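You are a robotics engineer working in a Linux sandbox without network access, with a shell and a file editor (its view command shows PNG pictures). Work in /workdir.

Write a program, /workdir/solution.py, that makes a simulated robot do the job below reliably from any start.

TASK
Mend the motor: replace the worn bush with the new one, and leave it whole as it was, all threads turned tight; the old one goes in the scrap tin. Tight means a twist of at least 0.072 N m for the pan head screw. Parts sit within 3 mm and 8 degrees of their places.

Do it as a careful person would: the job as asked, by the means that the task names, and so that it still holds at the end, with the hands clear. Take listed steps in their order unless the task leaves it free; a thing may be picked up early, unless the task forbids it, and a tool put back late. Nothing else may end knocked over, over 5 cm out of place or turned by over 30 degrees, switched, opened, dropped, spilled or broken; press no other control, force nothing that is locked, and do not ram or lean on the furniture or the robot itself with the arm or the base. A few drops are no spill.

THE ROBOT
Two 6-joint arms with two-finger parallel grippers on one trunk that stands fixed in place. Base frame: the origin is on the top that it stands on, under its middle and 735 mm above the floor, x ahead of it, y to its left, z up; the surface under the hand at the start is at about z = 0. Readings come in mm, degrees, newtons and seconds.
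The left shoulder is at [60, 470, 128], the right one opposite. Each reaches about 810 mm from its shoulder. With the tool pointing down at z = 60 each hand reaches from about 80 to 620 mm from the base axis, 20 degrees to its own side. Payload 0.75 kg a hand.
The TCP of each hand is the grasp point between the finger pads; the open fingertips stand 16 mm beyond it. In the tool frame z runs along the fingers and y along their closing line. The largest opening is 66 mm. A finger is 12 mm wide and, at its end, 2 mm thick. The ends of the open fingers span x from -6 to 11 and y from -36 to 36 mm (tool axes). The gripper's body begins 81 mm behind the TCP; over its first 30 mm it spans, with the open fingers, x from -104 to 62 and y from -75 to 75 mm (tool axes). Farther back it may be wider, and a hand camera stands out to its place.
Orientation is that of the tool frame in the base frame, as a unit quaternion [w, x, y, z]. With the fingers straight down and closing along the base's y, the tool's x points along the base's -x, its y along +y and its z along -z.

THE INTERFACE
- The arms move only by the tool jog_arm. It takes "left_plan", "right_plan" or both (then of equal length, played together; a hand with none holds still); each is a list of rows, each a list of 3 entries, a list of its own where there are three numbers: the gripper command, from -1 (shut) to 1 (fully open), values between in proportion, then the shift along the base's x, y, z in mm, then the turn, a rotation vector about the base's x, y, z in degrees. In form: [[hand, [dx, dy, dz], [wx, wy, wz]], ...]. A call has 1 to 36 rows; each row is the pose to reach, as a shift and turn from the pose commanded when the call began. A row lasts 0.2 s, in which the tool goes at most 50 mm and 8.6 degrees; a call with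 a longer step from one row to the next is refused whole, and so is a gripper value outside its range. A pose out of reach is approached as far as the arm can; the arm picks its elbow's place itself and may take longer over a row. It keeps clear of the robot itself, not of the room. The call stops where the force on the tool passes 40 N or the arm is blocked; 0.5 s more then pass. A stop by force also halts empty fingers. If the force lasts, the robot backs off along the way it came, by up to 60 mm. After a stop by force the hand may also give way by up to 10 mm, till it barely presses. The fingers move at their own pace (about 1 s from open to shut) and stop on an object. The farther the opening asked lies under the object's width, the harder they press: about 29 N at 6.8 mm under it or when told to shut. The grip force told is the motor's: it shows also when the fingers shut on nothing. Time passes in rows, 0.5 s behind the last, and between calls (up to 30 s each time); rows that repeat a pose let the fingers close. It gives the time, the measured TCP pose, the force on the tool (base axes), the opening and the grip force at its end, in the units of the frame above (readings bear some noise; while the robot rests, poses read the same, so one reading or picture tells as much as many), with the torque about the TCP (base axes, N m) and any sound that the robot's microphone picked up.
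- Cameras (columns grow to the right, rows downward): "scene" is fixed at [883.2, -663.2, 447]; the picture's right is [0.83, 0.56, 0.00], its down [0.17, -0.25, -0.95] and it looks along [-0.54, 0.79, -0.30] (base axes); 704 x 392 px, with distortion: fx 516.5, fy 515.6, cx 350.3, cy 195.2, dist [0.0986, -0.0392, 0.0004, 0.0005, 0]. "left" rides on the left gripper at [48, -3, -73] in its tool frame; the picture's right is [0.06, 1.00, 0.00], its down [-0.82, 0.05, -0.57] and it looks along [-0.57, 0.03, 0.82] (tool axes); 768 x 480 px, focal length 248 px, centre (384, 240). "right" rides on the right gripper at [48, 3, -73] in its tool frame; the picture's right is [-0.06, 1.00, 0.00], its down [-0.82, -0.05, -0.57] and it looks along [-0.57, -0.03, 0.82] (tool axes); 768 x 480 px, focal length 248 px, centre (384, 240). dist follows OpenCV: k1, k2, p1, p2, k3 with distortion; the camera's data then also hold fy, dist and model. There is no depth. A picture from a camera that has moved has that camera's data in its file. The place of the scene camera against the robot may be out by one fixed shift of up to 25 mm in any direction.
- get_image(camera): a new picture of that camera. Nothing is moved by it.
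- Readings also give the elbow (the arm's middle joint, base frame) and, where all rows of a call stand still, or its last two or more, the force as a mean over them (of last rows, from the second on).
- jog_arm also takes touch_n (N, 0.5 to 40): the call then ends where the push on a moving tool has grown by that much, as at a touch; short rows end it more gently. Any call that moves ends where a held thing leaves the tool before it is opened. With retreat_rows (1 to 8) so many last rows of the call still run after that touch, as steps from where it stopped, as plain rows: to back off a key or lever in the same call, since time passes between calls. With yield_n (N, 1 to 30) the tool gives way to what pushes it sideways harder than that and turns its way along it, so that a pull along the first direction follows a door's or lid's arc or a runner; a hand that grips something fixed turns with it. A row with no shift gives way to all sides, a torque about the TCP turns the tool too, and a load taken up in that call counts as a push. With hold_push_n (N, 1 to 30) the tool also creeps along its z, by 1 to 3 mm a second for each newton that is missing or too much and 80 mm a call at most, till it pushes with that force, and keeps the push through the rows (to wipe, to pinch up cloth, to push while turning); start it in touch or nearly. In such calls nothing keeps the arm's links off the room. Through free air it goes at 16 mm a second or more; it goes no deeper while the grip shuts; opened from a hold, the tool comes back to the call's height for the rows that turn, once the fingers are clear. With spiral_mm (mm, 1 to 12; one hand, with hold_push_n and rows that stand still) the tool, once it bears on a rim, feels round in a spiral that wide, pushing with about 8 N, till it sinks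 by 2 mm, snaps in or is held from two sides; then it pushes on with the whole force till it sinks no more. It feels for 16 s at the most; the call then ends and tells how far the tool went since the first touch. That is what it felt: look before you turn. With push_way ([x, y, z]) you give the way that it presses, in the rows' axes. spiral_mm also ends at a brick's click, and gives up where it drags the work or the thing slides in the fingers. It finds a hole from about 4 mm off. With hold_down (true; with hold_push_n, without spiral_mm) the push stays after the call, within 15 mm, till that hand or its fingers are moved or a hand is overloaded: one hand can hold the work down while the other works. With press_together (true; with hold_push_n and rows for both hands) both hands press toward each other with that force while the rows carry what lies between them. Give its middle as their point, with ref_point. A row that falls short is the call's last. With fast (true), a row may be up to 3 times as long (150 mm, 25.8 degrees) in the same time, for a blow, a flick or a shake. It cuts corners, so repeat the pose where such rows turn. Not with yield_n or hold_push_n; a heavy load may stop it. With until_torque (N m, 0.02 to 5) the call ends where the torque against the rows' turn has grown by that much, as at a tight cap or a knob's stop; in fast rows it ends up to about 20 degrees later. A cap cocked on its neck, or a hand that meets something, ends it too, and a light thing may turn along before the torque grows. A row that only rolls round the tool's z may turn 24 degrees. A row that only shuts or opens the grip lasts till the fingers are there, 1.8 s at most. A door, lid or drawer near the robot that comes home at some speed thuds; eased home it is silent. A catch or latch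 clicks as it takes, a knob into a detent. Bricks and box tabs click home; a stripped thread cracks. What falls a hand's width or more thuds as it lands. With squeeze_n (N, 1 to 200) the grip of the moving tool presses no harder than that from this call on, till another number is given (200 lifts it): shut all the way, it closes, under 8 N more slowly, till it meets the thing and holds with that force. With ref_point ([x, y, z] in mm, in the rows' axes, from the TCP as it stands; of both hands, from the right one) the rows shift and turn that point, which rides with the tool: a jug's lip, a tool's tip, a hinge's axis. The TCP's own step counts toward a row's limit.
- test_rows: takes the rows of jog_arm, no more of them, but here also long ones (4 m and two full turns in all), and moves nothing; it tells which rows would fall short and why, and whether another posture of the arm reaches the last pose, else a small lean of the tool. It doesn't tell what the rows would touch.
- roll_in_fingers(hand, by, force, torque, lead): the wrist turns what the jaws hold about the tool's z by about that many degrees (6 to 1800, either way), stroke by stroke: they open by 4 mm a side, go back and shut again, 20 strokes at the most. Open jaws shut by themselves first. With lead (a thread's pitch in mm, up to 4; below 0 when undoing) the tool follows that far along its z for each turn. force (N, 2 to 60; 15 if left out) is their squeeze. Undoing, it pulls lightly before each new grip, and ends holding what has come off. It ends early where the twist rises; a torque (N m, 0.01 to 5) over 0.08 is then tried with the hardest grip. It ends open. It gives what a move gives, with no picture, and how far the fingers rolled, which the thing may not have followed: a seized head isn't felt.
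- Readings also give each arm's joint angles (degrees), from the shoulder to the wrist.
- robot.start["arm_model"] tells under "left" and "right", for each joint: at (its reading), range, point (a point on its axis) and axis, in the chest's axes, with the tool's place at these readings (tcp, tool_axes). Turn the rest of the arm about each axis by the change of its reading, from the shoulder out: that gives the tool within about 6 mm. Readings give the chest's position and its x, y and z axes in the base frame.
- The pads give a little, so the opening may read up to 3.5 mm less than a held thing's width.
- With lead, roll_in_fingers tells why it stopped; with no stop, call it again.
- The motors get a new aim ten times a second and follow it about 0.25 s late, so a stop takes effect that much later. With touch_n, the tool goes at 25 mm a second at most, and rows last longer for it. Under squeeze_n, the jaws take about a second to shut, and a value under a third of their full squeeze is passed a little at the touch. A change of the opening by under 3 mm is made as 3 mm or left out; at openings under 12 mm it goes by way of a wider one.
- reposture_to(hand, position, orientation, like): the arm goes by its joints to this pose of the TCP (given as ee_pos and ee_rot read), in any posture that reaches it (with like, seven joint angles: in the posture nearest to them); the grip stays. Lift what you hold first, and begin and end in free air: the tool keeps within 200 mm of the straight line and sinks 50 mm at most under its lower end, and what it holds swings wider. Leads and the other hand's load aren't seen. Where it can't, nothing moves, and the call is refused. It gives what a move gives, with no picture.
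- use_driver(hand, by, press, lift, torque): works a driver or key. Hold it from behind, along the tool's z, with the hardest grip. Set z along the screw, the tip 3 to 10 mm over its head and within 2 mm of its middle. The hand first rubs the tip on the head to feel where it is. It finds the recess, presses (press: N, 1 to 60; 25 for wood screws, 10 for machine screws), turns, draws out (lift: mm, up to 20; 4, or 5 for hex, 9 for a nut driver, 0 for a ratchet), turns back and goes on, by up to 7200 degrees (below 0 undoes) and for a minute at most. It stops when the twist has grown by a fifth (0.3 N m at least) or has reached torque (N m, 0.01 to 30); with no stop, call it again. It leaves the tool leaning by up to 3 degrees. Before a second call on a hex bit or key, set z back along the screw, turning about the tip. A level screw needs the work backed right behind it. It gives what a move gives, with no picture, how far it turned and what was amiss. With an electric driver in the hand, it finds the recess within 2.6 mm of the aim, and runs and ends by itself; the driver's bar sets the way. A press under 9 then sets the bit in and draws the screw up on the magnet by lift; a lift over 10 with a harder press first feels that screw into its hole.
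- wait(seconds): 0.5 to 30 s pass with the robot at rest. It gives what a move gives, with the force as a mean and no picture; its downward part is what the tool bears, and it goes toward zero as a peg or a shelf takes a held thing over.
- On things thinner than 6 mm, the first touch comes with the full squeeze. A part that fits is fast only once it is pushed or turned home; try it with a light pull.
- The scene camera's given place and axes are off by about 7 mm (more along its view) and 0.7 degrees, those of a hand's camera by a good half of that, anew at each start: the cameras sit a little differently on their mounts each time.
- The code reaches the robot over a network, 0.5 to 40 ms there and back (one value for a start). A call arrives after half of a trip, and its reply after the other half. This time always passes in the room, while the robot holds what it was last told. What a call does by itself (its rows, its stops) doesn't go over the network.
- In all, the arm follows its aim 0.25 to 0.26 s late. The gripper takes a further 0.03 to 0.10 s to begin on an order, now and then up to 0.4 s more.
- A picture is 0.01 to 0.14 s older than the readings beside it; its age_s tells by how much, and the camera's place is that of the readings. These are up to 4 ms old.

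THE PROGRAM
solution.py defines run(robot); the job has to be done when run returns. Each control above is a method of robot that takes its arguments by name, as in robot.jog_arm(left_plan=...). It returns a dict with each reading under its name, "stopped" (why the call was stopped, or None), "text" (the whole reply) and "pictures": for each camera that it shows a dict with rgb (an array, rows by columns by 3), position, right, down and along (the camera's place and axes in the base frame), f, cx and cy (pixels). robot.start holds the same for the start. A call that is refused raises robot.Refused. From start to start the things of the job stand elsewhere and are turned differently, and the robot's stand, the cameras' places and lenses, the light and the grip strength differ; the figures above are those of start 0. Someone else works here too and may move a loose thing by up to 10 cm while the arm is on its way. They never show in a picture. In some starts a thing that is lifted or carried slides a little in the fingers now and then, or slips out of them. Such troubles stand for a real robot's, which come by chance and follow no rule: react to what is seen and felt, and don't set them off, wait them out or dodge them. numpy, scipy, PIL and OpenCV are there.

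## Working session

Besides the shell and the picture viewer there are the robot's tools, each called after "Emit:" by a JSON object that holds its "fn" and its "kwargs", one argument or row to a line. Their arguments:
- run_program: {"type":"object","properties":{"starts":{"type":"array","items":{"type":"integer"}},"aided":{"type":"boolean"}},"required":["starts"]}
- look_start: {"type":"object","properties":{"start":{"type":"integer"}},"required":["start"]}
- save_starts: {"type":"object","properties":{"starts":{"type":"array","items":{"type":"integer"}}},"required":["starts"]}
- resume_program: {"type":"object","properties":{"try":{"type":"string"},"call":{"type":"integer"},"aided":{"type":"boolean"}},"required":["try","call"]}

Start 0 reads:
t: 0.0
left_ee_pos: [274.4, 91.9, 277.7]
left_ee_rot: [-0.005, 0.002, 1.0, 0.01]
left_ft_force: [0.9, 0.1, 0.6]
left_moment: [0.0, 0.0, -0.02]
left_finger_gap: 66.0
left_gripper_force: 0.1
left_joint angles: [60.4, 18.3, 0.0, 55.5, 0.0, 107.4, 60.2]
left_elbow: [134.2, 338.9, 393.9]
right_ee_pos: [329.1, -125.5, 251.4]
right_ee_rot: [-0.007, -0.004, 1.0, -0.009]
right_ft_force: [-0.5, -0.2, 0.5]
right_moment: [0.0, 0.0, 0.0]
right_finger_gap: 66.0
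right_gripper_force: 0.0
right_joint angles: [52.0, 17.4, 0.0, 62.1, 0.1, 101.8, 51.5]
right_elbow: [150.0, -355.1, 397.0]
chest position: [0.1, 0.2, 128.0]
chest axes: [[1.0, 0.0, 0.0], [0.0, 1.0, 0.0], [0.0, 0.0, 1.0]]
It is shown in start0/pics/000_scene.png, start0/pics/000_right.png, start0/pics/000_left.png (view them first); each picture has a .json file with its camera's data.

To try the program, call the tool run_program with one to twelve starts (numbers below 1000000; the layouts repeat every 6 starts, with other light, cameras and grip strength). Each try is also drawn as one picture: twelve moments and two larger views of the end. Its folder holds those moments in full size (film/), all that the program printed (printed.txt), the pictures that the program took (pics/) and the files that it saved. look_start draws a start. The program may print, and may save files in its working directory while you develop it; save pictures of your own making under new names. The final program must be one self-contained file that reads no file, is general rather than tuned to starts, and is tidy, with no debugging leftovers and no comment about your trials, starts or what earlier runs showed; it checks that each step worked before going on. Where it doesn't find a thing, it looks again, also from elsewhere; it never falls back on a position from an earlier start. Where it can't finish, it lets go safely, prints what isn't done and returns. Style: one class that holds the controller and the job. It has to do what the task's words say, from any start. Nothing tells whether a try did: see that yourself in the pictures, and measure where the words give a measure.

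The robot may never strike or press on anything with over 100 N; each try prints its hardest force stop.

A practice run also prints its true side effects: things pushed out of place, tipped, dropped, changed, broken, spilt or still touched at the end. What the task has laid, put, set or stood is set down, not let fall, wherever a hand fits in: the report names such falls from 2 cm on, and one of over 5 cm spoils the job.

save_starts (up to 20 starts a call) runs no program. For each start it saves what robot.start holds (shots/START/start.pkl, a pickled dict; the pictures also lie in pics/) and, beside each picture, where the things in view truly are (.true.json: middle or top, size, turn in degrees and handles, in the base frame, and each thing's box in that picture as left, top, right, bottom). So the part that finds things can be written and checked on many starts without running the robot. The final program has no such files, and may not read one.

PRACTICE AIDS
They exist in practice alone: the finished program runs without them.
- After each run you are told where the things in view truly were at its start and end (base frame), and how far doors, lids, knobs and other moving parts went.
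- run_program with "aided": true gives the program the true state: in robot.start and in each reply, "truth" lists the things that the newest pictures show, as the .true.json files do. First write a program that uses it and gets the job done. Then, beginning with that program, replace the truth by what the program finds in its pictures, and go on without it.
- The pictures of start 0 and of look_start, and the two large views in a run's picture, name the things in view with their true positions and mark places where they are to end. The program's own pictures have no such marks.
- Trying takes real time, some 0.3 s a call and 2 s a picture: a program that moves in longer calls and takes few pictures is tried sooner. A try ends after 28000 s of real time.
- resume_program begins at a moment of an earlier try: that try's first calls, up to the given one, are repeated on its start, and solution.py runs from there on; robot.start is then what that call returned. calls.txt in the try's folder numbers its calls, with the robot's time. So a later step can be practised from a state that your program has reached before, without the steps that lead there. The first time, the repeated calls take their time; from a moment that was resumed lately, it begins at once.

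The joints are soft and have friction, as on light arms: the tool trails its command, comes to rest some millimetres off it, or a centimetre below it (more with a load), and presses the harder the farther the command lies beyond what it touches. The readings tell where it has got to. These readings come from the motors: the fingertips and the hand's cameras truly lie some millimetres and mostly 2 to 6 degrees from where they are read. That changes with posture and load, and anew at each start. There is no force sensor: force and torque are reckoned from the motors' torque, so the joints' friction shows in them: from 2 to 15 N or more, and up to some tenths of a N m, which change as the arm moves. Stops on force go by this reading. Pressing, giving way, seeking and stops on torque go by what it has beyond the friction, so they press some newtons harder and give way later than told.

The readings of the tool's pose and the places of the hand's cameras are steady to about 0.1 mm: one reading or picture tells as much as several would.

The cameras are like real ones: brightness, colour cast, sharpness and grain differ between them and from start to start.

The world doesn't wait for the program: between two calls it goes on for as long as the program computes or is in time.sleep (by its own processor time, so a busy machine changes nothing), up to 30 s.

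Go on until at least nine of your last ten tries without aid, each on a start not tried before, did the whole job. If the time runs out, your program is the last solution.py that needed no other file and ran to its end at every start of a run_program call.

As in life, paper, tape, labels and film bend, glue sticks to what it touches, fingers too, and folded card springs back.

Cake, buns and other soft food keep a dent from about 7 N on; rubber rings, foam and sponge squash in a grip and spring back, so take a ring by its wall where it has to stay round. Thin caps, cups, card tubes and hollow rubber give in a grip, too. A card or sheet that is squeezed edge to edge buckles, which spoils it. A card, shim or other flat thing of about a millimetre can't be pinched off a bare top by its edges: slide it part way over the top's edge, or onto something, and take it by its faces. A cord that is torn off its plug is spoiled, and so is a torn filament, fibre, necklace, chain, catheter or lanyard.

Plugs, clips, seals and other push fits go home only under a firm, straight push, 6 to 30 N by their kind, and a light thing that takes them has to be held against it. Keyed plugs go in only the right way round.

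```bash
cd /workdir; ls -laR . | head -50; cat start0/pics/*.json; nproc; free -g; python3 -V; pip list 2>/dev/null | head -50
```

```text
.:
total 16
drwxr-xr-x  4 agent agent 4096 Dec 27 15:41 .
drwxr-xr-x 22 root  root  4096 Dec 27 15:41 ..
drwxr-xr-x  2 agent agent 4096 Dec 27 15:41 pics
drwxr-xr-x  3 agent agent 4096 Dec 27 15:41 start0

./pics:
total 8
drwxr-xr-x 2 agent agent 4096 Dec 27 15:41 .
drwxr-xr-x 4 agent agent 4096 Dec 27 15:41 ..

./start0:
total 12
drwxr-xr-x 3 agent agent 4096 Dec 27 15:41 .
drwxr-xr-x 4 agent agent 4096 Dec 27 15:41 ..
drwxr-xr-x 2 agent agent 4096 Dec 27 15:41 pics

./start0/pics:
total 1424
drwxr-xr-x 2 agent agent   4096 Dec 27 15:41 .
drwxr-xr-x 3 agent agent   4096 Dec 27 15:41 ..
-rw-r--r-- 1 agent agent    194 Jan  1  1970 000_left.json
-rw-r--r-- 1 agent agent 564907 Jan  1  1970 000_left.png
-rw-r--r-- 1 agent agent    198 Jan  1  1970 000_right.json
-rw-r--r-- 1 agent agent 444923 Jan  1  1970 000_right.png
-rw-r--r-- 1 agent agent    273 Jan  1  1970 000_scene.json
-rw-r--r-- 1 agent agent 424177 Jan  1  1970 000_scene.png
{"position": [228.5, 87.8, 351.1], "right": [-0.0552, 0.9983, 0.0207], "down": [0.8231, 0.0338, 0.5668], "along": [0.5651, 0.0484, -0.8236], "f": 247.6, "cx": 384.0, "cy": 240.0, "age_s": 0.049}{"position": [282.5, -121.6, 324.5], "right": [0.0516, 0.9985, -0.0173], "down": [0.8248, -0.0328, 0.5645], "along": [0.5631, -0.0434, -0.8253], "f": 247.6, "cx": 384.0, "cy": 240.0, "age_s": 0.021}{"position": [883.2, -663.2, 447.0], "right": [0.8279, 0.5609, 0.0], "down": [0.1669, -0.2464, -0.9547], "along": [-0.5355, 0.7904, -0.2976], "f": 516.5, "cx": 350.3, "cy": 195.2, "fy": 515.6, "dist": [0.0986, -0.0392, 0.0004, 0.0005, 0], "model": "radial", "age_s": 0.021}2
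               total        used        free      shared  buff/cache   available
Mem:               3           0           3           0           0           3
Swap:              0           0           0
Python 3.13.15
```

View /workdir/start0/pics/000_scene.png

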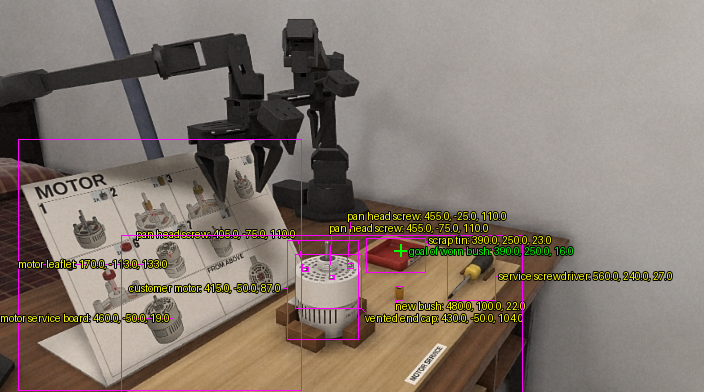

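View /workdir/start0/pics/000_right.png

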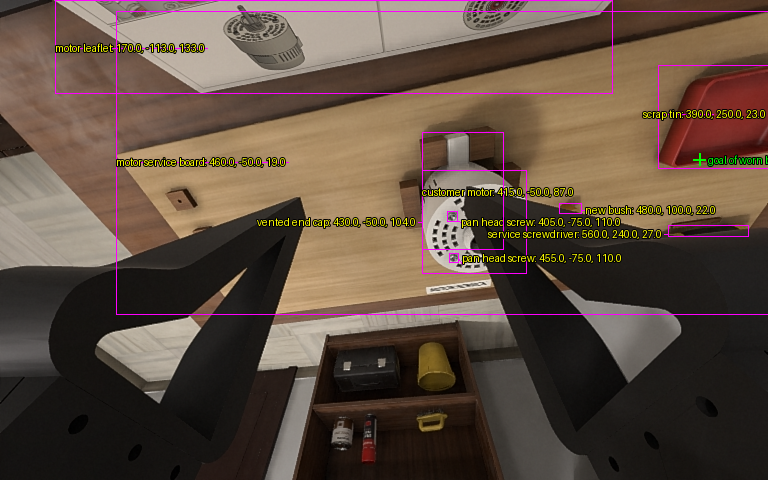

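View /workdir/start0/pics/000_left.png

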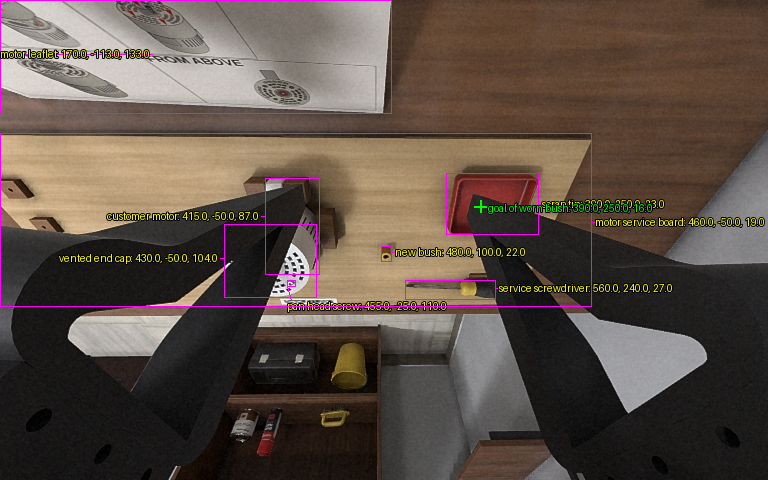

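Emit:
{"fn": "save_starts", "kwargs": {
  "starts": [0,1,2,3,4,5,6,7,8,9,10,11]
}}

```text
shots/0: start.pkl, pics/000_scene.true.json, pics/000_right.true.json, pics/000_left.true.json
shots/1: start.pkl, pics/000_scene.true.json, pics/000_right.true.json, pics/000_left.true.json
shots/2: start.pkl, pics/000_scene.true.json, pics/000_right.true.json, pics/000_left.true.json
shots/3: start.pkl, pics/000_scene.true.json, pics/000_right.true.json, pics/000_left.true.json
shots/4: start.pkl, pics/000_scene.true.json, pics/000_right.true.json, pics/000_left.true.json
shots/5: start.pkl, pics/000_scene.true.json, pics/000_right.true.json, pics/000_left.true.json
shots/6: start.pkl, pics/000_scene.true.json, pics/000_right.true.json, pics/000_left.true.json
shots/7: start.pkl, pics/000_scene.true.json, pics/000_right.true.json, pics/000_left.true.json
shots/8: start.pkl, pics/000_scene.true.json, pics/000_right.true.json, pics/000_left.true.json
shots/9: start.pkl, pics/000_scene.true.json, pics/000_right.true.json, pics/000_left.true.json
shots/10: start.pkl, pics/000_scene.true.json, pics/000_right.true.json, pics/000_left.true.json
shots/11: start.pkl, pics/000_scene.true.json, pics/000_right.true.json, pics/000_left.true.json
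```

```bash
cd /workdir; ls -R shots/0; cat shots/0/pics/000_scene.true.json; echo; python3 -c "
import pickle
d=pickle.load(open('shots/0/start.pkl','rb'))
for k,v in d.items():
    if k=='pictures':
        for c,p in v.items(): print(c,{a:(b if a!='rgb' else b.shape) for a,b in p.items()})
    else: print(k,':',v)
"; python3 -c "import cv2,scipy,numpy,PIL;print(cv2.__version__,scipy.__version__,numpy.__version__,PIL.__version__)"; python3 -c "import matplotlib"
```

```text
shots/0:
pics
start.pkl

shots/0/pics:
000_left.json
000_left.png
000_left.true.json
000_right.json
000_right.png
000_right.true.json
000_scene.json
000_scene.png
000_scene.true.json
{"time_s": 0.0, "things": [{"name": "new bush", "centre": [480.0, 100.0, 22.0], "size": [16.0, 15.0, 20.0], "yaw": 90.0, "tilt": 0, "foot_top_z": [12.0, 32.0], "box": [395, 286, 403, 300]}, {"name": "vented end cap", "centre": [430.0, -50.0, 104.0], "size": [104.0, 104.0, 59.0], "yaw": 90.0, "tilt": 0, "foot_top_z": [74.0, 133.0], "box": [295, 254, 361, 308]}, {"name": "pan head screw", "centre": [405.0, -75.0, 110.0], "size": [9.0, 9.0, 18.0], "yaw": 90.0, "tilt": 0, "foot_top_z": [101.0, 119.0], "box": [302, 267, 308, 271]}, {"name": "pan head screw", "centre": [455.0, -75.0, 110.0], "size": [9.0, 9.0, 18.0], "yaw": 90.0, "tilt": 0, "foot_top_z": [101.0, 119.0], "box": [329, 275, 334, 279]}, {"name": "pan head screw", "centre": [455.0, -25.0, 110.0], "size": [9.0, 9.0, 18.0], "yaw": 90.0, "tilt": 0, "foot_top_z": [101.0, 119.0], "box": [347, 263, 353, 268]}, {"name": "scrap tin", "top": [390.0, 250.0, 16.0], "size": [96.0, 76.0], "yaw": 90.0}, {"name": "motor leaflet", "centre": [170.0, -113.0, 133.0], "size": [420.0, 193.0, 265.0], "yaw": 88.0, "tilt": 0, "foot_top_z": [0.0, 265.0], "box": [18, 139, 301, 390]}, {"name":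 "customer motor", "centre": [415.0, -50.0, 87.0], "size": [96.0, 126.0, 150.0], "yaw": 90.0, "tilt": 0, "foot_top_z": [12.0, 162.0], "box": [287, 240, 358, 339]}, {"name": "motor service board", "centre": [460.0, -50.0, 19.0], "size": [840.0, 320.0, 38.0], "yaw": 90.0, "tilt": 0, "foot_top_z": [0.0, 38.0], "box": [121, 235, 522, 396]}, {"name": "scrap tin", "centre": [390.0, 250.0, 23.0], "size": [110.0, 90.0, 22.0], "yaw": 90.0, "tilt": 0, "foot_top_z": [12.0, 34.0], "box": [366, 238, 425, 272]}, {"name": "service screwdriver", "centre": [560.0, 240.0, 27.0], "size": [204.0, 34.0, 31.0], "yaw": -90.0, "tilt": 0, "foot_top_z": [12.0, 43.0], "handles": [[560.0, 296.0, 27.0]], "box": [447, 249, 495, 300]}]}
stopped : None
text : t: 0.0
left_ee_pos: [274.4, 91.9, 277.7]
left_ee_rot: [-0.005, 0.002, 1.0, 0.01]
left_ft_force: [0.9, 0.1, 0.6]
left_moment: [0.0, 0.0, -0.02]
left_finger_gap: 66.0
left_gripper_force: 0.1
left_joint angles: [60.4, 18.3, 0.0, 55.5, 0.0, 107.4, 60.2]
left_elbow: [134.2, 338.9, 393.9]
right_ee_pos: [329.1, -125.5, 251.4]
right_ee_rot: [-0.007, -0.004, 1.0, -0.009]
right_ft_force: [-0.5, -0.2, 0.5]
right_moment: [0.0, 0.0, 0.0]
right_finger_gap: 66.0
right_gripper_force: 0.0
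right_joint angles: [52.0, 17.4, 0.0, 62.1, 0.1, 101.8, 51.5]
right_elbow: [150.0, -355.1, 397.0]
chest position: [0.1, 0.2, 128.0]
chest axes: [[1.0, 0.0, 0.0], [0.0, 1.0, 0.0], [0.0, 0.0, 1.0]]
t : 0.0
left_ee_pos : [274.4, 91.9, 277.7]
left_ee_rot : [-0.005, 0.002, 1.0, 0.01]
left_ft_force : [0.9, 0.1, 0.6]
left_moment : [0.0, 0.0, -0.02]
left_finger_gap : 66.0
left_gripper_force : 0.1
left_joint angles : [60.4, 18.3, 0.0, 55.5, 0.0, 107.4, 60.2]
left_elbow : [134.2, 338.9, 393.9]
right_ee_pos : [329.1, -125.5, 251.4]
right_ee_rot : [-0.007, -0.004, 1.0, -0.009]
right_ft_force : [-0.5, -0.2, 0.5]
right_moment : [0.0, 0.0, 0.0]
right_finger_gap : 66.0
right_gripper_force : 0.0
right_joint angles : [52.0, 17.4, 0.0, 62.1, 0.1, 101.8, 51.5]
right_elbow : [150.0, -355.1, 397.0]
chest position : [0.1, 0.2, 128.0]
chest axes : [[1.0, 0.0, 0.0], [0.0, 1.0, 0.0], [0.0, 0.0, 1.0]]
scene {'position': array([ 883.2, -663.2,  447. ]), 'right': array([0.8279, 0.5609, 0.    ]), 'down': array([ 0.1669, -0.2464, -0.9547]), 'along': array([-0.5355,  0.7904, -0.2976]), 'f': 516.5, 'cx': 350.3, 'cy': 195.2, 'fy': 515.6, 'dist': array([ 0.0986, -0.0392,  0.0004,  0.0005,  0.    ]), 'model': 'radial', 'age_s': 0.021, 'rgb': (392, 704, 3)}
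right {'position': array([ 282.5, -121.6,  324.5]), 'right': array([ 0.0516,  0.9985, -0.0173]), 'down': array([ 0.8248, -0.0328,  0.5645]), 'along': array([ 0.5631, -0.0434, -0.8253]), 'f': 247.6, 'cx': 384.0, 'cy': 240.0, 'age_s': 0.021, 'rgb': (480, 768, 3)}
left {'position': array([228.5,  87.8, 351.1]), 'right': array([-0.0552,  0.9983,  0.0207]), 'down': array([0.8231, 0.0338, 0.5668]), 'along': array([ 0.5651,  0.0484, -0.8236]), 'f': 247.6, 'cx': 384.0, 'cy': 240.0, 'age_s': 0.049, 'rgb': (480, 768, 3)}
arm_model : {'left': {'at': [60.43, 18.34, 0.0, 55.53, 0.04, 107.44, 60.15], 'range': [[-175.0, 175.0], [-104.0, 70.0], [0.0, 0.0], [2.0, 178.0], [-175.0, 175.0], [-105.0, 126.0], [-175.0, 175.0]], 'point': [[60.0, 470.0, -48.0], [60.0, 470.0, 0.0], [60.0, 470.0, 0.0], [134.5, 338.7, 266.0], [229.3, 171.6, 321.6], [276.7, 88.1, 349.4], [275.5, 90.1, 244.6]], 'axis': [[0.0, 0.0, -1.0], [0.8697, 0.4935, 0.0], [0.0, 0.0, 0.0], [0.8697, 0.4935, 0.0], [-0.4741, 0.8355, -0.2777], [0.8698, 0.4934, -0.0006], [0.0119, -0.0197, 0.9997]], 'slides': [False, False, False, False, False, False, False], 'tcp': [274.4, 92.0, 149.7], 'tool_axes': [[-0.9999, 0.0041, 0.0111], [0.0043, 0.9998, 0.0196], [-0.0111, 0.0197, -0.9997]]}, 'right': {'at': [51.98, 17.39, 0.0, 62.13, 0.07, 101.76, 51.47], 'range': [[-175.0, 175.0], [-104.0, 70.0], [0.0, 0.0], [2.0, 178.0], [-175.0, 175.0], [-105.0, 126.0], [-175.0, 175.0]], 'point': [[60.0, -470.0, -48.0], [60.0, -470.0, 0.0], [60.0, -470.0, 0.0], [150.2, -354.6, 268.5], [271.4, -199.6, 304.9], [331.9, -122.2, 323.1], [330.4, -123.9, 218.3]], 'axis': [[0.0, 0.0, 1.0], [-0.7878, 0.6159, 0.0], [0.0, 0.0, 0.0], [-0.7878, 0.6159, 0.0], [0.6056, 0.7747, 0.1818], [-0.788, 0.6157, 0.0012], [-0.0147, -0.0169, -0.9997]], 'slides': [False, False, False,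 False, False, False, False], 'tcp': [329.0, -125.6, 123.4], 'tool_axes': [[-0.9999, -0.0083, 0.0141], [-0.0085, 0.9998, -0.0168], [-0.0139, -0.0169, -0.9998]]}}
4.12.0 1.16.1 2.3.5 12.3.0Traceback (most recent call last):
  File "<string>", line 1, in <module>
    import matplotlib
ModuleNotFoundError: No module named 'matplotlib'
```

```bash
cd /workdir; python3 -c "
import json
for s in range(12):
    seen={}
    for c in ['scene','left','right']:
        d=json.load(open(f'shots/{s}/pics/000_{c}.true.json'))
        things=d if isinstance(d,list) else d.get('things',d)
        for t in things:
            t=dict(t); 
            for k in list(t):
                if 'box' in k: t.pop(k)
            seen[json.dumps(t)]=1
    print('start',s)
    for k in sorted(seen): print('   ',k)
"
python3 -c "
from PIL import Image
W=Image.new('RGB',(704*2,392*3))
for s in range(6):
    W.paste(Image.open(f'/workdir/shots/{s}/pics/000_scene.png'),((s%2)*704,(s//2)*392))
W.save('/tmp/scenes.png')
"
```

```text
start 0
    {"name": "customer motor", "centre": [415.0, -50.0, 87.0], "size": [96.0, 126.0, 150.0], "yaw": 90.0, "tilt": 0, "foot_top_z": [12.0, 162.0]}
    {"name": "motor leaflet", "centre": [170.0, -113.0, 133.0], "size": [420.0, 193.0, 265.0], "yaw": 88.0, "tilt": 0, "foot_top_z": [0.0, 265.0]}
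    {"name": "motor service board", "centre": [460.0, -50.0, 19.0], "size": [840.0, 320.0, 38.0], "yaw": 90.0, "tilt": 0, "foot_top_z": [0.0, 38.0]}
    {"name": "new bush", "centre": [480.0, 100.0, 22.0], "size": [16.0, 15.0, 20.0], "yaw": 90.0, "tilt": 0, "foot_top_z": [12.0, 32.0]}
    {"name": "pan head screw", "centre": [405.0, -75.0, 110.0], "size": [9.0, 9.0, 18.0], "yaw": 90.0, "tilt": 0, "foot_top_z": [101.0, 119.0]}
    {"name": "pan head screw", "centre": [455.0, -25.0, 110.0], "size": [9.0, 9.0, 18.0], "yaw": 90.0, "tilt": 0, "foot_top_z": [101.0, 119.0]}
    {"name": "pan head screw", "centre": [455.0, -75.0, 110.0], "size": [9.0, 9.0, 18.0], "yaw": 90.0, "tilt": 0, "foot_top_z": [101.0, 119.0]}
    {"name": "scrap tin", "centre": [390.0, 250.0, 23.0], "size": [110.0, 90.0, 22.0], "yaw": 90.0, "tilt": 0, "foot_top_z": [12.0, 34.0]}
    {"name": "scrap tin", "top": [390.0, 250.0, 16.0], "size": [96.0, 76.0], "yaw": 90.0}
    {"name": "service screwdriver", "centre": [560.0, 240.0, 27.0], "size": [204.0, 34.0, 31.0], "yaw": -90.0, "tilt": 0, "foot_top_z": [12.0, 43.0], "handles": [[560.0, 296.0, 27.0]]}
    {"name": "vented end cap", "centre": [430.0, -50.0, 104.0], "size": [104.0, 104.0, 59.0], "yaw": 90.0, "tilt": 0, "foot_top_z": [74.0, 133.0]}
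start 1
    {"name": "customer motor", "centre": [415.0, -50.0, 87.0], "size": [96.0, 126.0, 150.0], "yaw": 90.0, "tilt": 0, "foot_top_z": [12.0, 162.0]}
    {"name": "motor leaflet", "centre": [164.0, -117.0, 133.0], "size": [420.0, 193.0, 265.0], "yaw": 90.0, "tilt": 0, "foot_top_z": [0.0, 265.0]}
    {"name": "motor service board", "centre": [460.0, -50.0, 19.0], "size": [840.0, 320.0, 38.0], "yaw": 90.0, "tilt": 0, "foot_top_z": [0.0, 38.0]}
    {"name": "new bush", "centre": [480.0, 100.0, 22.0], "size": [16.0, 15.0, 20.0], "yaw": 90.0, "tilt": 0, "foot_top_z": [12.0, 32.0]}
    {"name": "pan head screw", "centre": [405.0, -25.0, 110.0], "size": [9.0, 9.0, 18.0], "yaw": 90.0, "tilt": 0, "foot_top_z": [101.0, 119.0]}
    {"name": "pan head screw", "centre": [405.0, -75.0, 110.0], "size": [9.0, 9.0, 18.0], "yaw": 90.0, "tilt": 0, "foot_top_z": [101.0, 119.0]}
    {"name": "pan head screw", "centre": [455.0, -25.0, 110.0], "size": [9.0, 9.0, 18.0], "yaw": 90.0, "tilt": 0, "foot_top_z": [101.0, 119.0]}
    {"name": "pan head screw", "centre": [455.0, -75.0, 110.0], "size": [9.0, 9.0, 18.0], "yaw": 90.0, "tilt": 0, "foot_top_z": [101.0, 119.0]}
    {"name": "scrap tin", "centre": [390.0, 250.0, 23.0], "size": [110.0, 90.0, 22.0], "yaw": 90.0, "tilt": 0, "foot_top_z": [12.0, 34.0]}
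    {"name": "scrap tin", "top": [390.0, 250.0, 16.0], "size": [96.0, 76.0], "yaw": 90.0}
    {"name": "service screwdriver", "centre": [560.0, 240.0, 27.0], "size": [204.0, 34.0, 31.0], "yaw": -90.0, "tilt": 0, "foot_top_z": [12.0, 43.0], "handles": [[560.0, 296.0, 27.0]]}
    {"name": "vented end cap", "centre": [430.0, -50.0, 104.0], "size": [104.0, 104.0, 59.0], "yaw": 90.0, "tilt": 0, "foot_top_z": [74.0, 133.0]}
start 2
    {"name": "bush retainer", "centre": [430.0, -50.0, 95.0], "size": [29.0, 28.0, 30.0], "yaw": 90.0, "tilt": 0, "foot_top_z": [80.0, 110.0]}
    {"name": "customer motor", "centre": [415.0, -50.0, 87.0], "size": [96.0, 126.0, 150.0], "yaw": 90.0, "tilt": 0, "foot_top_z": [12.0, 162.0]}
    {"name": "motor leaflet", "centre": [175.0, -35.0, 133.0], "size": [420.0, 193.0, 265.0], "yaw": 88.0, "tilt": 0, "foot_top_z": [0.0, 265.0]}
    {"name": "motor service board", "centre": [460.0, -50.0, 19.0], "size": [840.0, 320.0, 38.0], "yaw": 90.0, "tilt": 0, "foot_top_z": [0.0, 38.0]}
    {"name": "new bush", "centre": [480.0, 100.0, 22.0], "size": [16.0, 15.0, 20.0], "yaw": 90.0, "tilt": 0, "foot_top_z": [12.0, 32.0]}
    {"name": "oil slinger", "centre": [430.0, -50.0, 114.0], "size": [20.0, 19.0, 8.0], "yaw": 90.0, "tilt": 0, "foot_top_z": [110.0, 118.0]}
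    {"name": "pan head screw", "centre": [405.0, -24.0, 110.0], "size": [9.0, 9.0, 18.0], "yaw": 90.0, "tilt": 0, "foot_top_z": [101.0, 119.0]}
    {"name": "pan head screw", "centre": [405.0, -75.0, 110.0], "size": [9.0, 9.0, 18.0], "yaw": 90.0, "tilt": 0, "foot_top_z": [101.0, 119.0]}
    {"name": "pan head screw", "centre": [455.0, -24.0, 110.0], "size": [9.0, 9.0, 18.0], "yaw": 90.0, "tilt": 0, "foot_top_z": [101.0, 119.0]}
    {"name": "pan head screw", "centre": [455.0, -75.0, 110.0], "size": [9.0, 9.0, 18.0], "yaw": 90.0, "tilt": 0, "foot_top_z": [101.0, 119.0]}
    {"name": "scrap tin", "centre": [390.0, 250.0, 23.0], "size": [110.0, 90.0, 22.0], "yaw": 90.0, "tilt": 0, "foot_top_z": [12.0, 34.0]}
    {"name": "scrap tin", "top": [390.0, 250.0, 16.0], "size": [96.0, 76.0], "yaw": 90.0}
    {"name": "service screwdriver", "centre": [560.0, 240.0, 27.0], "size": [204.0, 34.0, 31.0], "yaw": -90.0, "tilt": 0, "foot_top_z": [12.0, 43.0], "handles": [[560.0, 297.0, 27.0]]}
    {"name": "vented end cap", "centre": [430.0, -50.0, 104.0], "size": [104.0, 104.0, 59.0], "yaw": 90.0, "tilt": 0, "foot_top_z": [74.0, 133.0]}
start 3
    {"name": "customer motor", "centre": [415.0, -50.0, 87.0], "size": [96.0, 126.0, 150.0], "yaw": 90.0, "tilt": 0, "foot_top_z": [12.0, 162.0]}
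    {"name": "motor leaflet", "centre": [180.0, -73.0, 133.0], "size": [420.0, 193.0, 265.0], "yaw": 88.0, "tilt": 0, "foot_top_z": [0.0, 265.0]}
    {"name": "motor service board", "centre": [460.0, -50.0, 19.0], "size": [840.0, 320.0, 38.0], "yaw": 90.0, "tilt": 0, "foot_top_z": [0.0, 38.0]}
    {"name": "new bush", "centre": [480.0, 100.0, 22.0], "size": [16.0, 15.0, 20.0], "yaw": 90.0, "tilt": 0, "foot_top_z": [12.0, 32.0]}
    {"name": "pan head screw", "centre": [405.0, -75.0, 110.0], "size": [9.0, 9.0, 18.0], "yaw": 90.0, "tilt": 0, "foot_top_z": [101.0, 119.0]}
    {"name": "pan head screw", "centre": [455.0, -24.0, 110.0], "size": [9.0, 9.0, 18.0], "yaw": 90.0, "tilt": 0, "foot_top_z": [101.0, 119.0]}
    {"name": "pan head screw", "centre": [455.0, -75.0, 110.0], "size": [9.0, 9.0, 18.0], "yaw": 90.0, "tilt": 0, "foot_top_z": [101.0, 119.0]}
    {"name": "scrap tin", "centre": [390.0, 250.0, 23.0], "size": [110.0, 90.0, 22.0], "yaw": 90.0, "tilt": 0, "foot_top_z": [12.0, 34.0]}
    {"name": "scrap tin", "top": [390.0, 250.0, 16.0], "size": [96.0, 76.0], "yaw": 90.0}
    {"name": "service screwdriver", "centre": [560.0, 240.0, 27.0], "size": [204.0, 34.0, 31.0], "yaw": -90.0, "tilt": 0, "foot_top_z": [12.0, 43.0], "handles": [[560.0, 297.0, 27.0]]}
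    {"name": "vented end cap", "centre": [430.0, -50.0, 104.0], "size": [104.0, 104.0, 59.0], "yaw": 90.0, "tilt": 0, "foot_top_z": [74.0, 133.0]}
start 4
    {"name": "bush retainer", "centre": [430.0, -50.0, 95.0], "size": [29.0, 28.0, 30.0], "yaw": 90.0, "tilt": 0, "foot_top_z": [80.0, 110.0]}
    {"name": "customer motor", "centre": [415.0, -50.0, 87.0], "size": [96.0, 126.0, 150.0], "yaw": 90.0, "tilt": 0, "foot_top_z": [12.0, 162.0]}
    {"name": "motor leaflet", "centre": [167.0, -18.0, 133.0], "size": [420.0, 193.0, 265.0], "yaw": 88.0, "tilt": 0, "foot_top_z": [0.0, 265.0]}
    {"name": "motor service board", "centre": [460.0, -50.0, 19.0], "size": [840.0, 320.0, 38.0], "yaw": 90.0, "tilt": 0, "foot_top_z": [0.0, 38.0]}
    {"name": "new bush", "centre": [480.0, 100.0, 22.0], "size": [16.0, 15.0, 20.0], "yaw": 90.0, "tilt": 0, "foot_top_z": [12.0, 32.0]}
    {"name": "pan head screw", "centre": [405.0, -24.0, 110.0], "size": [9.0, 9.0, 18.0], "yaw": 90.0, "tilt": 0, "foot_top_z": [101.0, 119.0]}
    {"name": "pan head screw", "centre": [405.0, -75.0, 110.0], "size": [9.0, 9.0, 18.0], "yaw": 90.0, "tilt": 0, "foot_top_z": [101.0, 119.0]}
    {"name": "pan head screw", "centre": [455.0, -24.0, 110.0], "size": [9.0, 9.0, 18.0], "yaw": 90.0, "tilt": 0, "foot_top_z": [101.0, 119.0]}
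    {"name": "pan head screw", "centre": [455.0, -75.0, 110.0], "size": [9.0, 9.0, 18.0], "yaw": 90.0, "tilt": 0, "foot_top_z": [101.0, 119.0]}
    {"name": "scrap tin", "centre": [390.0, 250.0, 23.0], "size": [110.0, 90.0, 22.0], "yaw": 90.0, "tilt": 0, "foot_top_z": [12.0, 34.0]}
    {"name": "scrap tin", "top": [390.0, 250.0, 16.0], "size": [96.0, 76.0], "yaw": 90.0}
    {"name": "service screwdriver", "centre": [560.0, 240.0, 27.0], "size": [204.0, 34.0, 31.0], "yaw": -90.0, "tilt": 0, "foot_top_z": [12.0, 43.0], "handles": [[560.0, 297.0, 27.0]]}
    {"name": "vented end cap", "centre": [430.0, -50.0, 104.0], "size": [104.0, 104.0, 59.0], "yaw": 90.0, "tilt": 0, "foot_top_z": [74.0, 133.0]}
start 5
    {"name": "bush retainer", "centre": [430.0, -50.0, 95.0], "size": [29.0, 28.0, 30.0], "yaw": 90.0, "tilt": 0, "foot_top_z": [80.0, 110.0]}
    {"name": "customer motor", "centre": [415.0, -50.0, 87.0], "size": [96.0, 126.0, 150.0], "yaw": 90.0, "tilt": 0, "foot_top_z": [12.0, 162.0]}
    {"name": "motor leaflet", "centre": [173.0, -116.0, 133.0], "size": [420.0, 193.0, 265.0], "yaw": 89.0, "tilt": 0, "foot_top_z": [0.0, 265.0]}
    {"name": "motor service board", "centre": [460.0, -50.0, 19.0], "size": [840.0, 320.0, 38.0], "yaw": 90.0, "tilt": 0, "foot_top_z": [0.0, 38.0]}
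    {"name": "new bush", "centre": [480.0, 100.0, 22.0], "size": [16.0, 15.0, 20.0], "yaw": 90.0, "tilt": 0, "foot_top_z": [12.0, 32.0]}
    {"name": "oil slinger", "centre": [430.0, -50.0, 114.0], "size": [20.0, 19.0, 8.0], "yaw": 90.0, "tilt": 0, "foot_top_z": [110.0, 118.0]}
    {"name": "pan head screw", "centre": [405.0, -75.0, 110.0], "size": [9.0, 9.0, 18.0], "yaw": 90.0, "tilt": 0, "foot_top_z": [101.0, 119.0]}
    {"name": "pan head screw", "centre": [455.0, -25.0, 110.0], "size": [9.0, 9.0, 18.0], "yaw": 90.0, "tilt": 0, "foot_top_z": [101.0, 119.0]}
    {"name": "pan head screw", "centre": [455.0, -75.0, 110.0], "size": [9.0, 9.0, 18.0], "yaw": 90.0, "tilt": 0, "foot_top_z": [101.0, 119.0]}
    {"name": "scrap tin", "centre": [390.0, 250.0, 23.0], "size": [110.0, 90.0, 22.0], "yaw": 90.0, "tilt": 0, "foot_top_z": [12.0, 34.0]}
    {"name": "scrap tin", "top": [390.0, 250.0, 16.0], "size": [96.0, 76.0], "yaw": 90.0}
    {"name": "service screwdriver", "centre": [560.0, 240.0, 27.0], "size": [204.0, 34.0, 31.0], "yaw": -90.0, "tilt": 0, "foot_top_z": [12.0, 43.0], "handles": [[560.0, 296.0, 27.0]]}
    {"name": "vented end cap", "centre": [430.0, -50.0, 104.0], "size": [104.0, 104.0, 59.0], "yaw": 90.0, "tilt": 0, "foot_top_z": [74.0, 133.0]}
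start 6
    {"name": "bush retainer", "centre": [430.0, -50.0, 95.0], "size": [29.0, 28.0, 30.0], "yaw": 90.0, "tilt": 0, "foot_top_z": [80.0, 110.0]}
    {"name": "customer motor", "centre": [415.0, -50.0, 87.0], "size": [96.0, 126.0, 150.0], "yaw": 90.0, "tilt": 0, "foot_top_z": [12.0, 162.0]}
    {"name": "motor leaflet", "centre": [170.0, -113.0, 133.0], "size": [420.0, 193.0, 265.0], "yaw": 88.0, "tilt": 0, "foot_top_z": [0.0, 265.0]}
    {"name": "motor service board", "centre": [460.0, -50.0, 19.0], "size": [840.0, 320.0, 38.0], "yaw": 90.0, "tilt": 0, "foot_top_z": [0.0, 38.0]}
    {"name": "new bush", "centre": [480.0, 100.0, 22.0], "size": [16.0, 15.0, 20.0], "yaw": 90.0, "tilt": 0, "foot_top_z": [12.0, 32.0]}
    {"name": "oil slinger", "centre": [430.0, -50.0, 114.0], "size": [20.0, 19.0, 8.0], "yaw": 90.0, "tilt": 0, "foot_top_z": [110.0, 118.0]}
    {"name": "pan head screw", "centre": [405.0, -24.0, 110.0], "size": [9.0, 9.0, 18.0], "yaw": 90.0, "tilt": 0, "foot_top_z": [101.0, 119.0]}
    {"name": "pan head screw", "centre": [405.0, -75.0, 110.0], "size": [9.0, 9.0, 18.0], "yaw": 90.0, "tilt": 0, "foot_top_z": [101.0, 119.0]}
    {"name": "pan head screw", "centre": [455.0, -24.0, 110.0], "size": [9.0, 9.0, 18.0], "yaw": 90.0, "tilt": 0, "foot_top_z": [101.0, 119.0]}
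    {"name": "pan head screw", "centre": [455.0, -75.0, 110.0], "size": [9.0, 9.0, 18.0], "yaw": 90.0, "tilt": 0, "foot_top_z": [101.0, 119.0]}
    {"name": "scrap tin", "centre": [390.0, 250.0, 23.0], "size": [110.0, 90.0, 22.0], "yaw": 90.0, "tilt": 0, "foot_top_z": [12.0, 34.0]}
    {"name": "scrap tin", "top": [390.0, 250.0, 16.0], "size": [96.0, 76.0], "yaw": 90.0}
    {"name": "service screwdriver", "centre": [560.0, 240.0, 27.0], "size": [204.0, 34.0, 31.0], "yaw": -90.0, "tilt": 0, "foot_top_z": [12.0, 43.0], "handles": [[560.0, 297.0, 27.0]]}
    {"name": "vented end cap", "centre": [430.0, -50.0, 104.0], "size": [104.0, 104.0, 59.0], "yaw": 90.0, "tilt": 0, "foot_top_z": [74.0, 133.0]}
start 7
    {"name": "bush retainer", "centre": [430.0, -50.0, 95.0], "size": [29.0, 28.0, 30.0], "yaw": 90.0, "tilt": 0, "foot_top_z": [80.0, 110.0]}
    {"name": "customer motor", "centre": [415.0, -50.0, 87.0], "size": [96.0, 126.0, 150.0], "yaw": 90.0, "tilt": 0, "foot_top_z": [12.0, 162.0]}
    {"name": "motor leaflet", "centre": [164.0, -117.0, 133.0], "size": [420.0, 193.0, 265.0], "yaw": 90.0, "tilt": 0, "foot_top_z": [0.0, 265.0]}
    {"name": "motor service board", "centre": [460.0, -50.0, 19.0], "size": [840.0, 320.0, 38.0], "yaw": 90.0, "tilt": 0, "foot_top_z": [0.0, 38.0]}
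    {"name": "new bush", "centre": [480.0, 100.0, 22.0], "size": [16.0, 15.0, 20.0], "yaw": 90.0, "tilt": 0, "foot_top_z": [12.0, 32.0]}
    {"name": "oil slinger", "centre": [430.0, -50.0, 114.0], "size": [20.0, 19.0, 8.0], "yaw": 90.0, "tilt": 0, "foot_top_z": [110.0, 118.0]}
    {"name": "pan head screw", "centre": [405.0, -24.0, 110.0], "size": [9.0, 9.0, 18.0], "yaw": 90.0, "tilt": 0, "foot_top_z": [101.0, 119.0]}
    {"name": "pan head screw", "centre": [405.0, -75.0, 110.0], "size": [9.0, 9.0, 18.0], "yaw": 90.0, "tilt": 0, "foot_top_z": [101.0, 119.0]}
    {"name": "pan head screw", "centre": [455.0, -24.0, 110.0], "size": [9.0, 9.0, 18.0], "yaw": 90.0, "tilt": 0, "foot_top_z": [101.0, 119.0]}
    {"name": "pan head screw", "centre": [455.0, -75.0, 110.0], "size": [9.0, 9.0, 18.0], "yaw": 90.0, "tilt": 0, "foot_top_z": [101.0, 119.0]}
    {"name": "scrap tin", "centre": [390.0, 250.0, 23.0], "size": [110.0, 90.0, 22.0], "yaw": 90.0, "tilt": 0, "foot_top_z": [12.0, 34.0]}
    {"name": "scrap tin", "top": [390.0, 250.0, 16.0], "size": [96.0, 76.0], "yaw": 90.0}
    {"name": "service screwdriver", "centre": [560.0, 240.0, 27.0], "size": [204.0, 34.0, 31.0], "yaw": -90.0, "tilt": 0, "foot_top_z": [12.0, 43.0], "handles": [[560.0, 297.0, 27.0]]}
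    {"name": "vented end cap", "centre": [430.0, -50.0, 104.0], "size": [104.0, 104.0, 59.0], "yaw": 90.0, "tilt": 0, "foot_top_z": [74.0, 133.0]}
start 8
    {"name": "bush retainer", "centre": [430.0, -50.0, 95.0], "size": [29.0, 28.0, 30.0], "yaw": 90.0, "tilt": 0, "foot_top_z": [80.0, 110.0]}
    {"name": "customer motor", "centre": [415.0, -50.0, 87.0], "size": [96.0, 126.0, 150.0], "yaw": 90.0, "tilt": 0, "foot_top_z": [12.0, 162.0]}
    {"name": "motor leaflet", "centre": [175.0, -35.0, 133.0], "size": [420.0, 193.0, 265.0], "yaw": 88.0, "tilt": 0, "foot_top_z": [0.0, 265.0]}
    {"name": "motor service board", "centre": [460.0, -50.0, 19.0], "size": [840.0, 320.0, 38.0], "yaw": 90.0, "tilt": 0, "foot_top_z": [0.0, 38.0]}
    {"name": "new bush", "centre": [480.0, 100.0, 22.0], "size": [16.0, 15.0, 20.0], "yaw": 90.0, "tilt": 0, "foot_top_z": [12.0, 32.0]}
    {"name": "oil slinger", "centre": [430.0, -50.0, 114.0], "size": [20.0, 19.0, 8.0], "yaw": 90.0, "tilt": 0, "foot_top_z": [110.0, 118.0]}
    {"name": "pan head screw", "centre": [405.0, -75.0, 110.0], "size": [9.0, 9.0, 18.0], "yaw": 90.0, "tilt": 0, "foot_top_z": [101.0, 119.0]}
    {"name": "pan head screw", "centre": [455.0, -25.0, 110.0], "size": [9.0, 9.0, 18.0], "yaw": 90.0, "tilt": 0, "foot_top_z": [101.0, 119.0]}
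    {"name": "pan head screw", "centre": [455.0, -75.0, 110.0], "size": [9.0, 9.0, 18.0], "yaw": 90.0, "tilt": 0, "foot_top_z": [101.0, 119.0]}
    {"name": "scrap tin", "centre": [390.0, 250.0, 23.0], "size": [110.0, 90.0, 22.0], "yaw": 90.0, "tilt": 0, "foot_top_z": [12.0, 34.0]}
    {"name": "scrap tin", "top": [390.0, 250.0, 16.0], "size": [96.0, 76.0], "yaw": 90.0}
    {"name": "service screwdriver", "centre": [560.0, 240.0, 27.0], "size": [204.0, 34.0, 31.0], "yaw": -90.0, "tilt": 0, "foot_top_z": [12.0, 43.0], "handles": [[560.0, 296.0, 27.0]]}
    {"name": "vented end cap", "centre": [430.0, -50.0, 104.0], "size": [104.0, 104.0, 59.0], "yaw": 90.0, "tilt": 0, "foot_top_z": [74.0, 133.0]}
start 9
    {"name": "bush retainer", "centre": [430.0, -50.0, 95.0], "size": [29.0, 28.0, 30.0], "yaw": 90.0, "tilt": 0, "foot_top_z": [80.0, 110.0]}
    {"name": "customer motor", "centre": [415.0, -50.0, 87.0], "size": [96.0, 126.0, 150.0], "yaw": 90.0, "tilt": 0, "foot_top_z": [12.0, 162.0]}
    {"name": "motor leaflet", "centre": [180.0, -73.0, 133.0], "size": [420.0, 193.0, 265.0], "yaw": 88.0, "tilt": 0, "foot_top_z": [0.0, 265.0]}
    {"name": "motor service board", "centre": [460.0, -50.0, 19.0], "size": [840.0, 320.0, 38.0], "yaw": 90.0, "tilt": 0, "foot_top_z": [0.0, 38.0]}
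    {"name": "new bush", "centre": [480.0, 100.0, 22.0], "size": [16.0, 15.0, 20.0], "yaw": 90.0, "tilt": 0, "foot_top_z": [12.0, 32.0]}
    {"name": "oil slinger", "centre": [430.0, -50.0, 114.0], "size": [20.0, 19.0, 8.0], "yaw": 90.0, "tilt": 0, "foot_top_z": [110.0, 118.0]}
    {"name": "pan head screw", "centre": [405.0, -75.0, 110.0], "size": [9.0, 9.0, 18.0], "yaw": 90.0, "tilt": 0, "foot_top_z": [101.0, 119.0]}
    {"name": "pan head screw", "centre": [455.0, -24.0, 110.0], "size": [9.0, 9.0, 18.0], "yaw": 90.0, "tilt": 0, "foot_top_z": [101.0, 119.0]}
    {"name": "pan head screw", "centre": [455.0, -75.0, 110.0], "size": [9.0, 9.0, 18.0], "yaw": 90.0, "tilt": 0, "foot_top_z": [101.0, 119.0]}
    {"name": "scrap tin", "centre": [390.0, 250.0, 23.0], "size": [110.0, 90.0, 22.0], "yaw": 90.0, "tilt": 0, "foot_top_z": [12.0, 34.0]}
    {"name": "scrap tin", "top": [390.0, 250.0, 16.0], "size": [96.0, 76.0], "yaw": 90.0}
    {"name": "service screwdriver", "centre": [560.0, 240.0, 27.0], "size": [204.0, 34.0, 31.0], "yaw": -90.0, "tilt": 0, "foot_top_z": [12.0, 43.0], "handles": [[560.0, 297.0, 27.0]]}
    {"name": "vented end cap", "centre": [430.0, -50.0, 104.0], "size": [104.0, 104.0, 59.0], "yaw": 90.0, "tilt": 0, "foot_top_z": [74.0, 133.0]}
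start 10
    {"name": "bush retainer", "centre": [430.0, -50.0, 95.0], "size": [29.0, 28.0, 30.0], "yaw": 90.0, "tilt": 0, "foot_top_z": [80.0, 110.0]}
    {"name": "customer motor", "centre": [415.0, -50.0, 87.0], "size": [96.0, 126.0, 150.0], "yaw": 90.0, "tilt": 0, "foot_top_z": [12.0, 162.0]}
    {"name": "motor leaflet", "centre": [167.0, -18.0, 133.0], "size": [420.0, 193.0, 265.0], "yaw": 88.0, "tilt": 0, "foot_top_z": [0.0, 265.0]}
    {"name": "motor service board", "centre": [460.0, -50.0, 19.0], "size": [840.0, 320.0, 38.0], "yaw": 90.0, "tilt": 0, "foot_top_z": [0.0, 38.0]}
    {"name": "new bush", "centre": [480.0, 100.0, 22.0], "size": [16.0, 15.0, 20.0], "yaw": 90.0, "tilt": 0, "foot_top_z": [12.0, 32.0]}
    {"name": "oil slinger", "centre": [430.0, -50.0, 114.0], "size": [20.0, 19.0, 8.0], "yaw": 90.0, "tilt": 0, "foot_top_z": [110.0, 118.0]}
    {"name": "pan head screw", "centre": [405.0, -24.0, 110.0], "size": [9.0, 9.0, 18.0], "yaw": 90.0, "tilt": 0, "foot_top_z": [101.0, 119.0]}
    {"name": "pan head screw", "centre": [405.0, -75.0, 110.0], "size": [9.0, 9.0, 18.0], "yaw": 90.0, "tilt": 0, "foot_top_z": [101.0, 119.0]}
    {"name": "pan head screw", "centre": [455.0, -24.0, 110.0], "size": [9.0, 9.0, 18.0], "yaw": 90.0, "tilt": 0, "foot_top_z": [101.0, 119.0]}
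    {"name": "pan head screw", "centre": [455.0, -75.0, 110.0], "size": [9.0, 9.0, 18.0], "yaw": 90.0, "tilt": 0, "foot_top_z": [101.0, 119.0]}
    {"name": "scrap tin", "centre": [390.0, 250.0, 23.0], "size": [110.0, 90.0, 22.0], "yaw": 90.0, "tilt": 0, "foot_top_z": [12.0, 34.0]}
    {"name": "scrap tin", "top": [390.0, 250.0, 16.0], "size": [96.0, 76.0], "yaw": 90.0}
    {"name": "service screwdriver", "centre": [560.0, 240.0, 27.0], "size": [204.0, 34.0, 31.0], "yaw": -90.0, "tilt": 0, "foot_top_z": [12.0, 43.0], "handles": [[560.0, 297.0, 27.0]]}
    {"name": "vented end cap", "centre": [430.0, -50.0, 104.0], "size": [104.0, 104.0, 59.0], "yaw": 90.0, "tilt": 0, "foot_top_z": [74.0, 133.0]}
start 11
    {"name": "bush retainer", "centre": [430.0, -50.0, 95.0], "size": [29.0, 28.0, 30.0], "yaw": 90.0, "tilt": 0, "foot_top_z": [80.0, 110.0]}
    {"name": "customer motor", "centre": [415.0, -50.0, 87.0], "size": [96.0, 126.0, 150.0], "yaw": 90.0, "tilt": 0, "foot_top_z": [12.0, 162.0]}
    {"name": "motor leaflet", "centre": [173.0, -116.0, 133.0], "size": [420.0, 193.0, 265.0], "yaw": 89.0, "tilt": 0, "foot_top_z": [0.0, 265.0]}
    {"name": "motor service board", "centre": [460.0, -50.0, 19.0], "size": [840.0, 320.0, 38.0], "yaw": 90.0, "tilt": 0, "foot_top_z": [0.0, 38.0]}
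    {"name": "new bush", "centre": [480.0, 100.0, 22.0], "size": [16.0, 15.0, 20.0], "yaw": 90.0, "tilt": 0, "foot_top_z": [12.0, 32.0]}
    {"name": "oil slinger", "centre": [430.0, -50.0, 114.0], "size": [20.0, 19.0, 8.0], "yaw": 90.0, "tilt": 0, "foot_top_z": [110.0, 118.0]}
    {"name": "pan head screw", "centre": [405.0, -25.0, 110.0], "size": [9.0, 9.0, 18.0], "yaw": 90.0, "tilt": 0, "foot_top_z": [101.0, 119.0]}
    {"name": "pan head screw", "centre": [405.0, -75.0, 110.0], "size": [9.0, 9.0, 18.0], "yaw": 90.0, "tilt": 0, "foot_top_z": [101.0, 119.0]}
    {"name": "pan head screw", "centre": [455.0, -25.0, 110.0], "size": [9.0, 9.0, 18.0], "yaw": 90.0, "tilt": 0, "foot_top_z": [101.0, 119.0]}
    {"name": "pan head screw", "centre": [455.0, -75.0, 110.0], "size": [9.0, 9.0, 18.0], "yaw": 90.0, "tilt": 0, "foot_top_z": [101.0, 119.0]}
    {"name": "scrap tin", "centre": [390.0, 250.0, 23.0], "size": [110.0, 90.0, 22.0], "yaw": 90.0, "tilt": 0, "foot_top_z": [12.0, 34.0]}
    {"name": "scrap tin", "top": [390.0, 250.0, 16.0], "size": [96.0, 76.0], "yaw": 90.0}
    {"name": "service screwdriver", "centre": [560.0, 240.0, 27.0], "size": [204.0, 34.0, 31.0], "yaw": -90.0, "tilt": 0, "foot_top_z": [12.0, 43.0], "handles": [[560.0, 296.0, 27.0]]}
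    {"name": "vented end cap", "centre": [430.0, -50.0, 104.0], "size": [104.0, 104.0, 59.0], "yaw": 90.0, "tilt": 0, "foot_top_z": [74.0, 133.0]}
```

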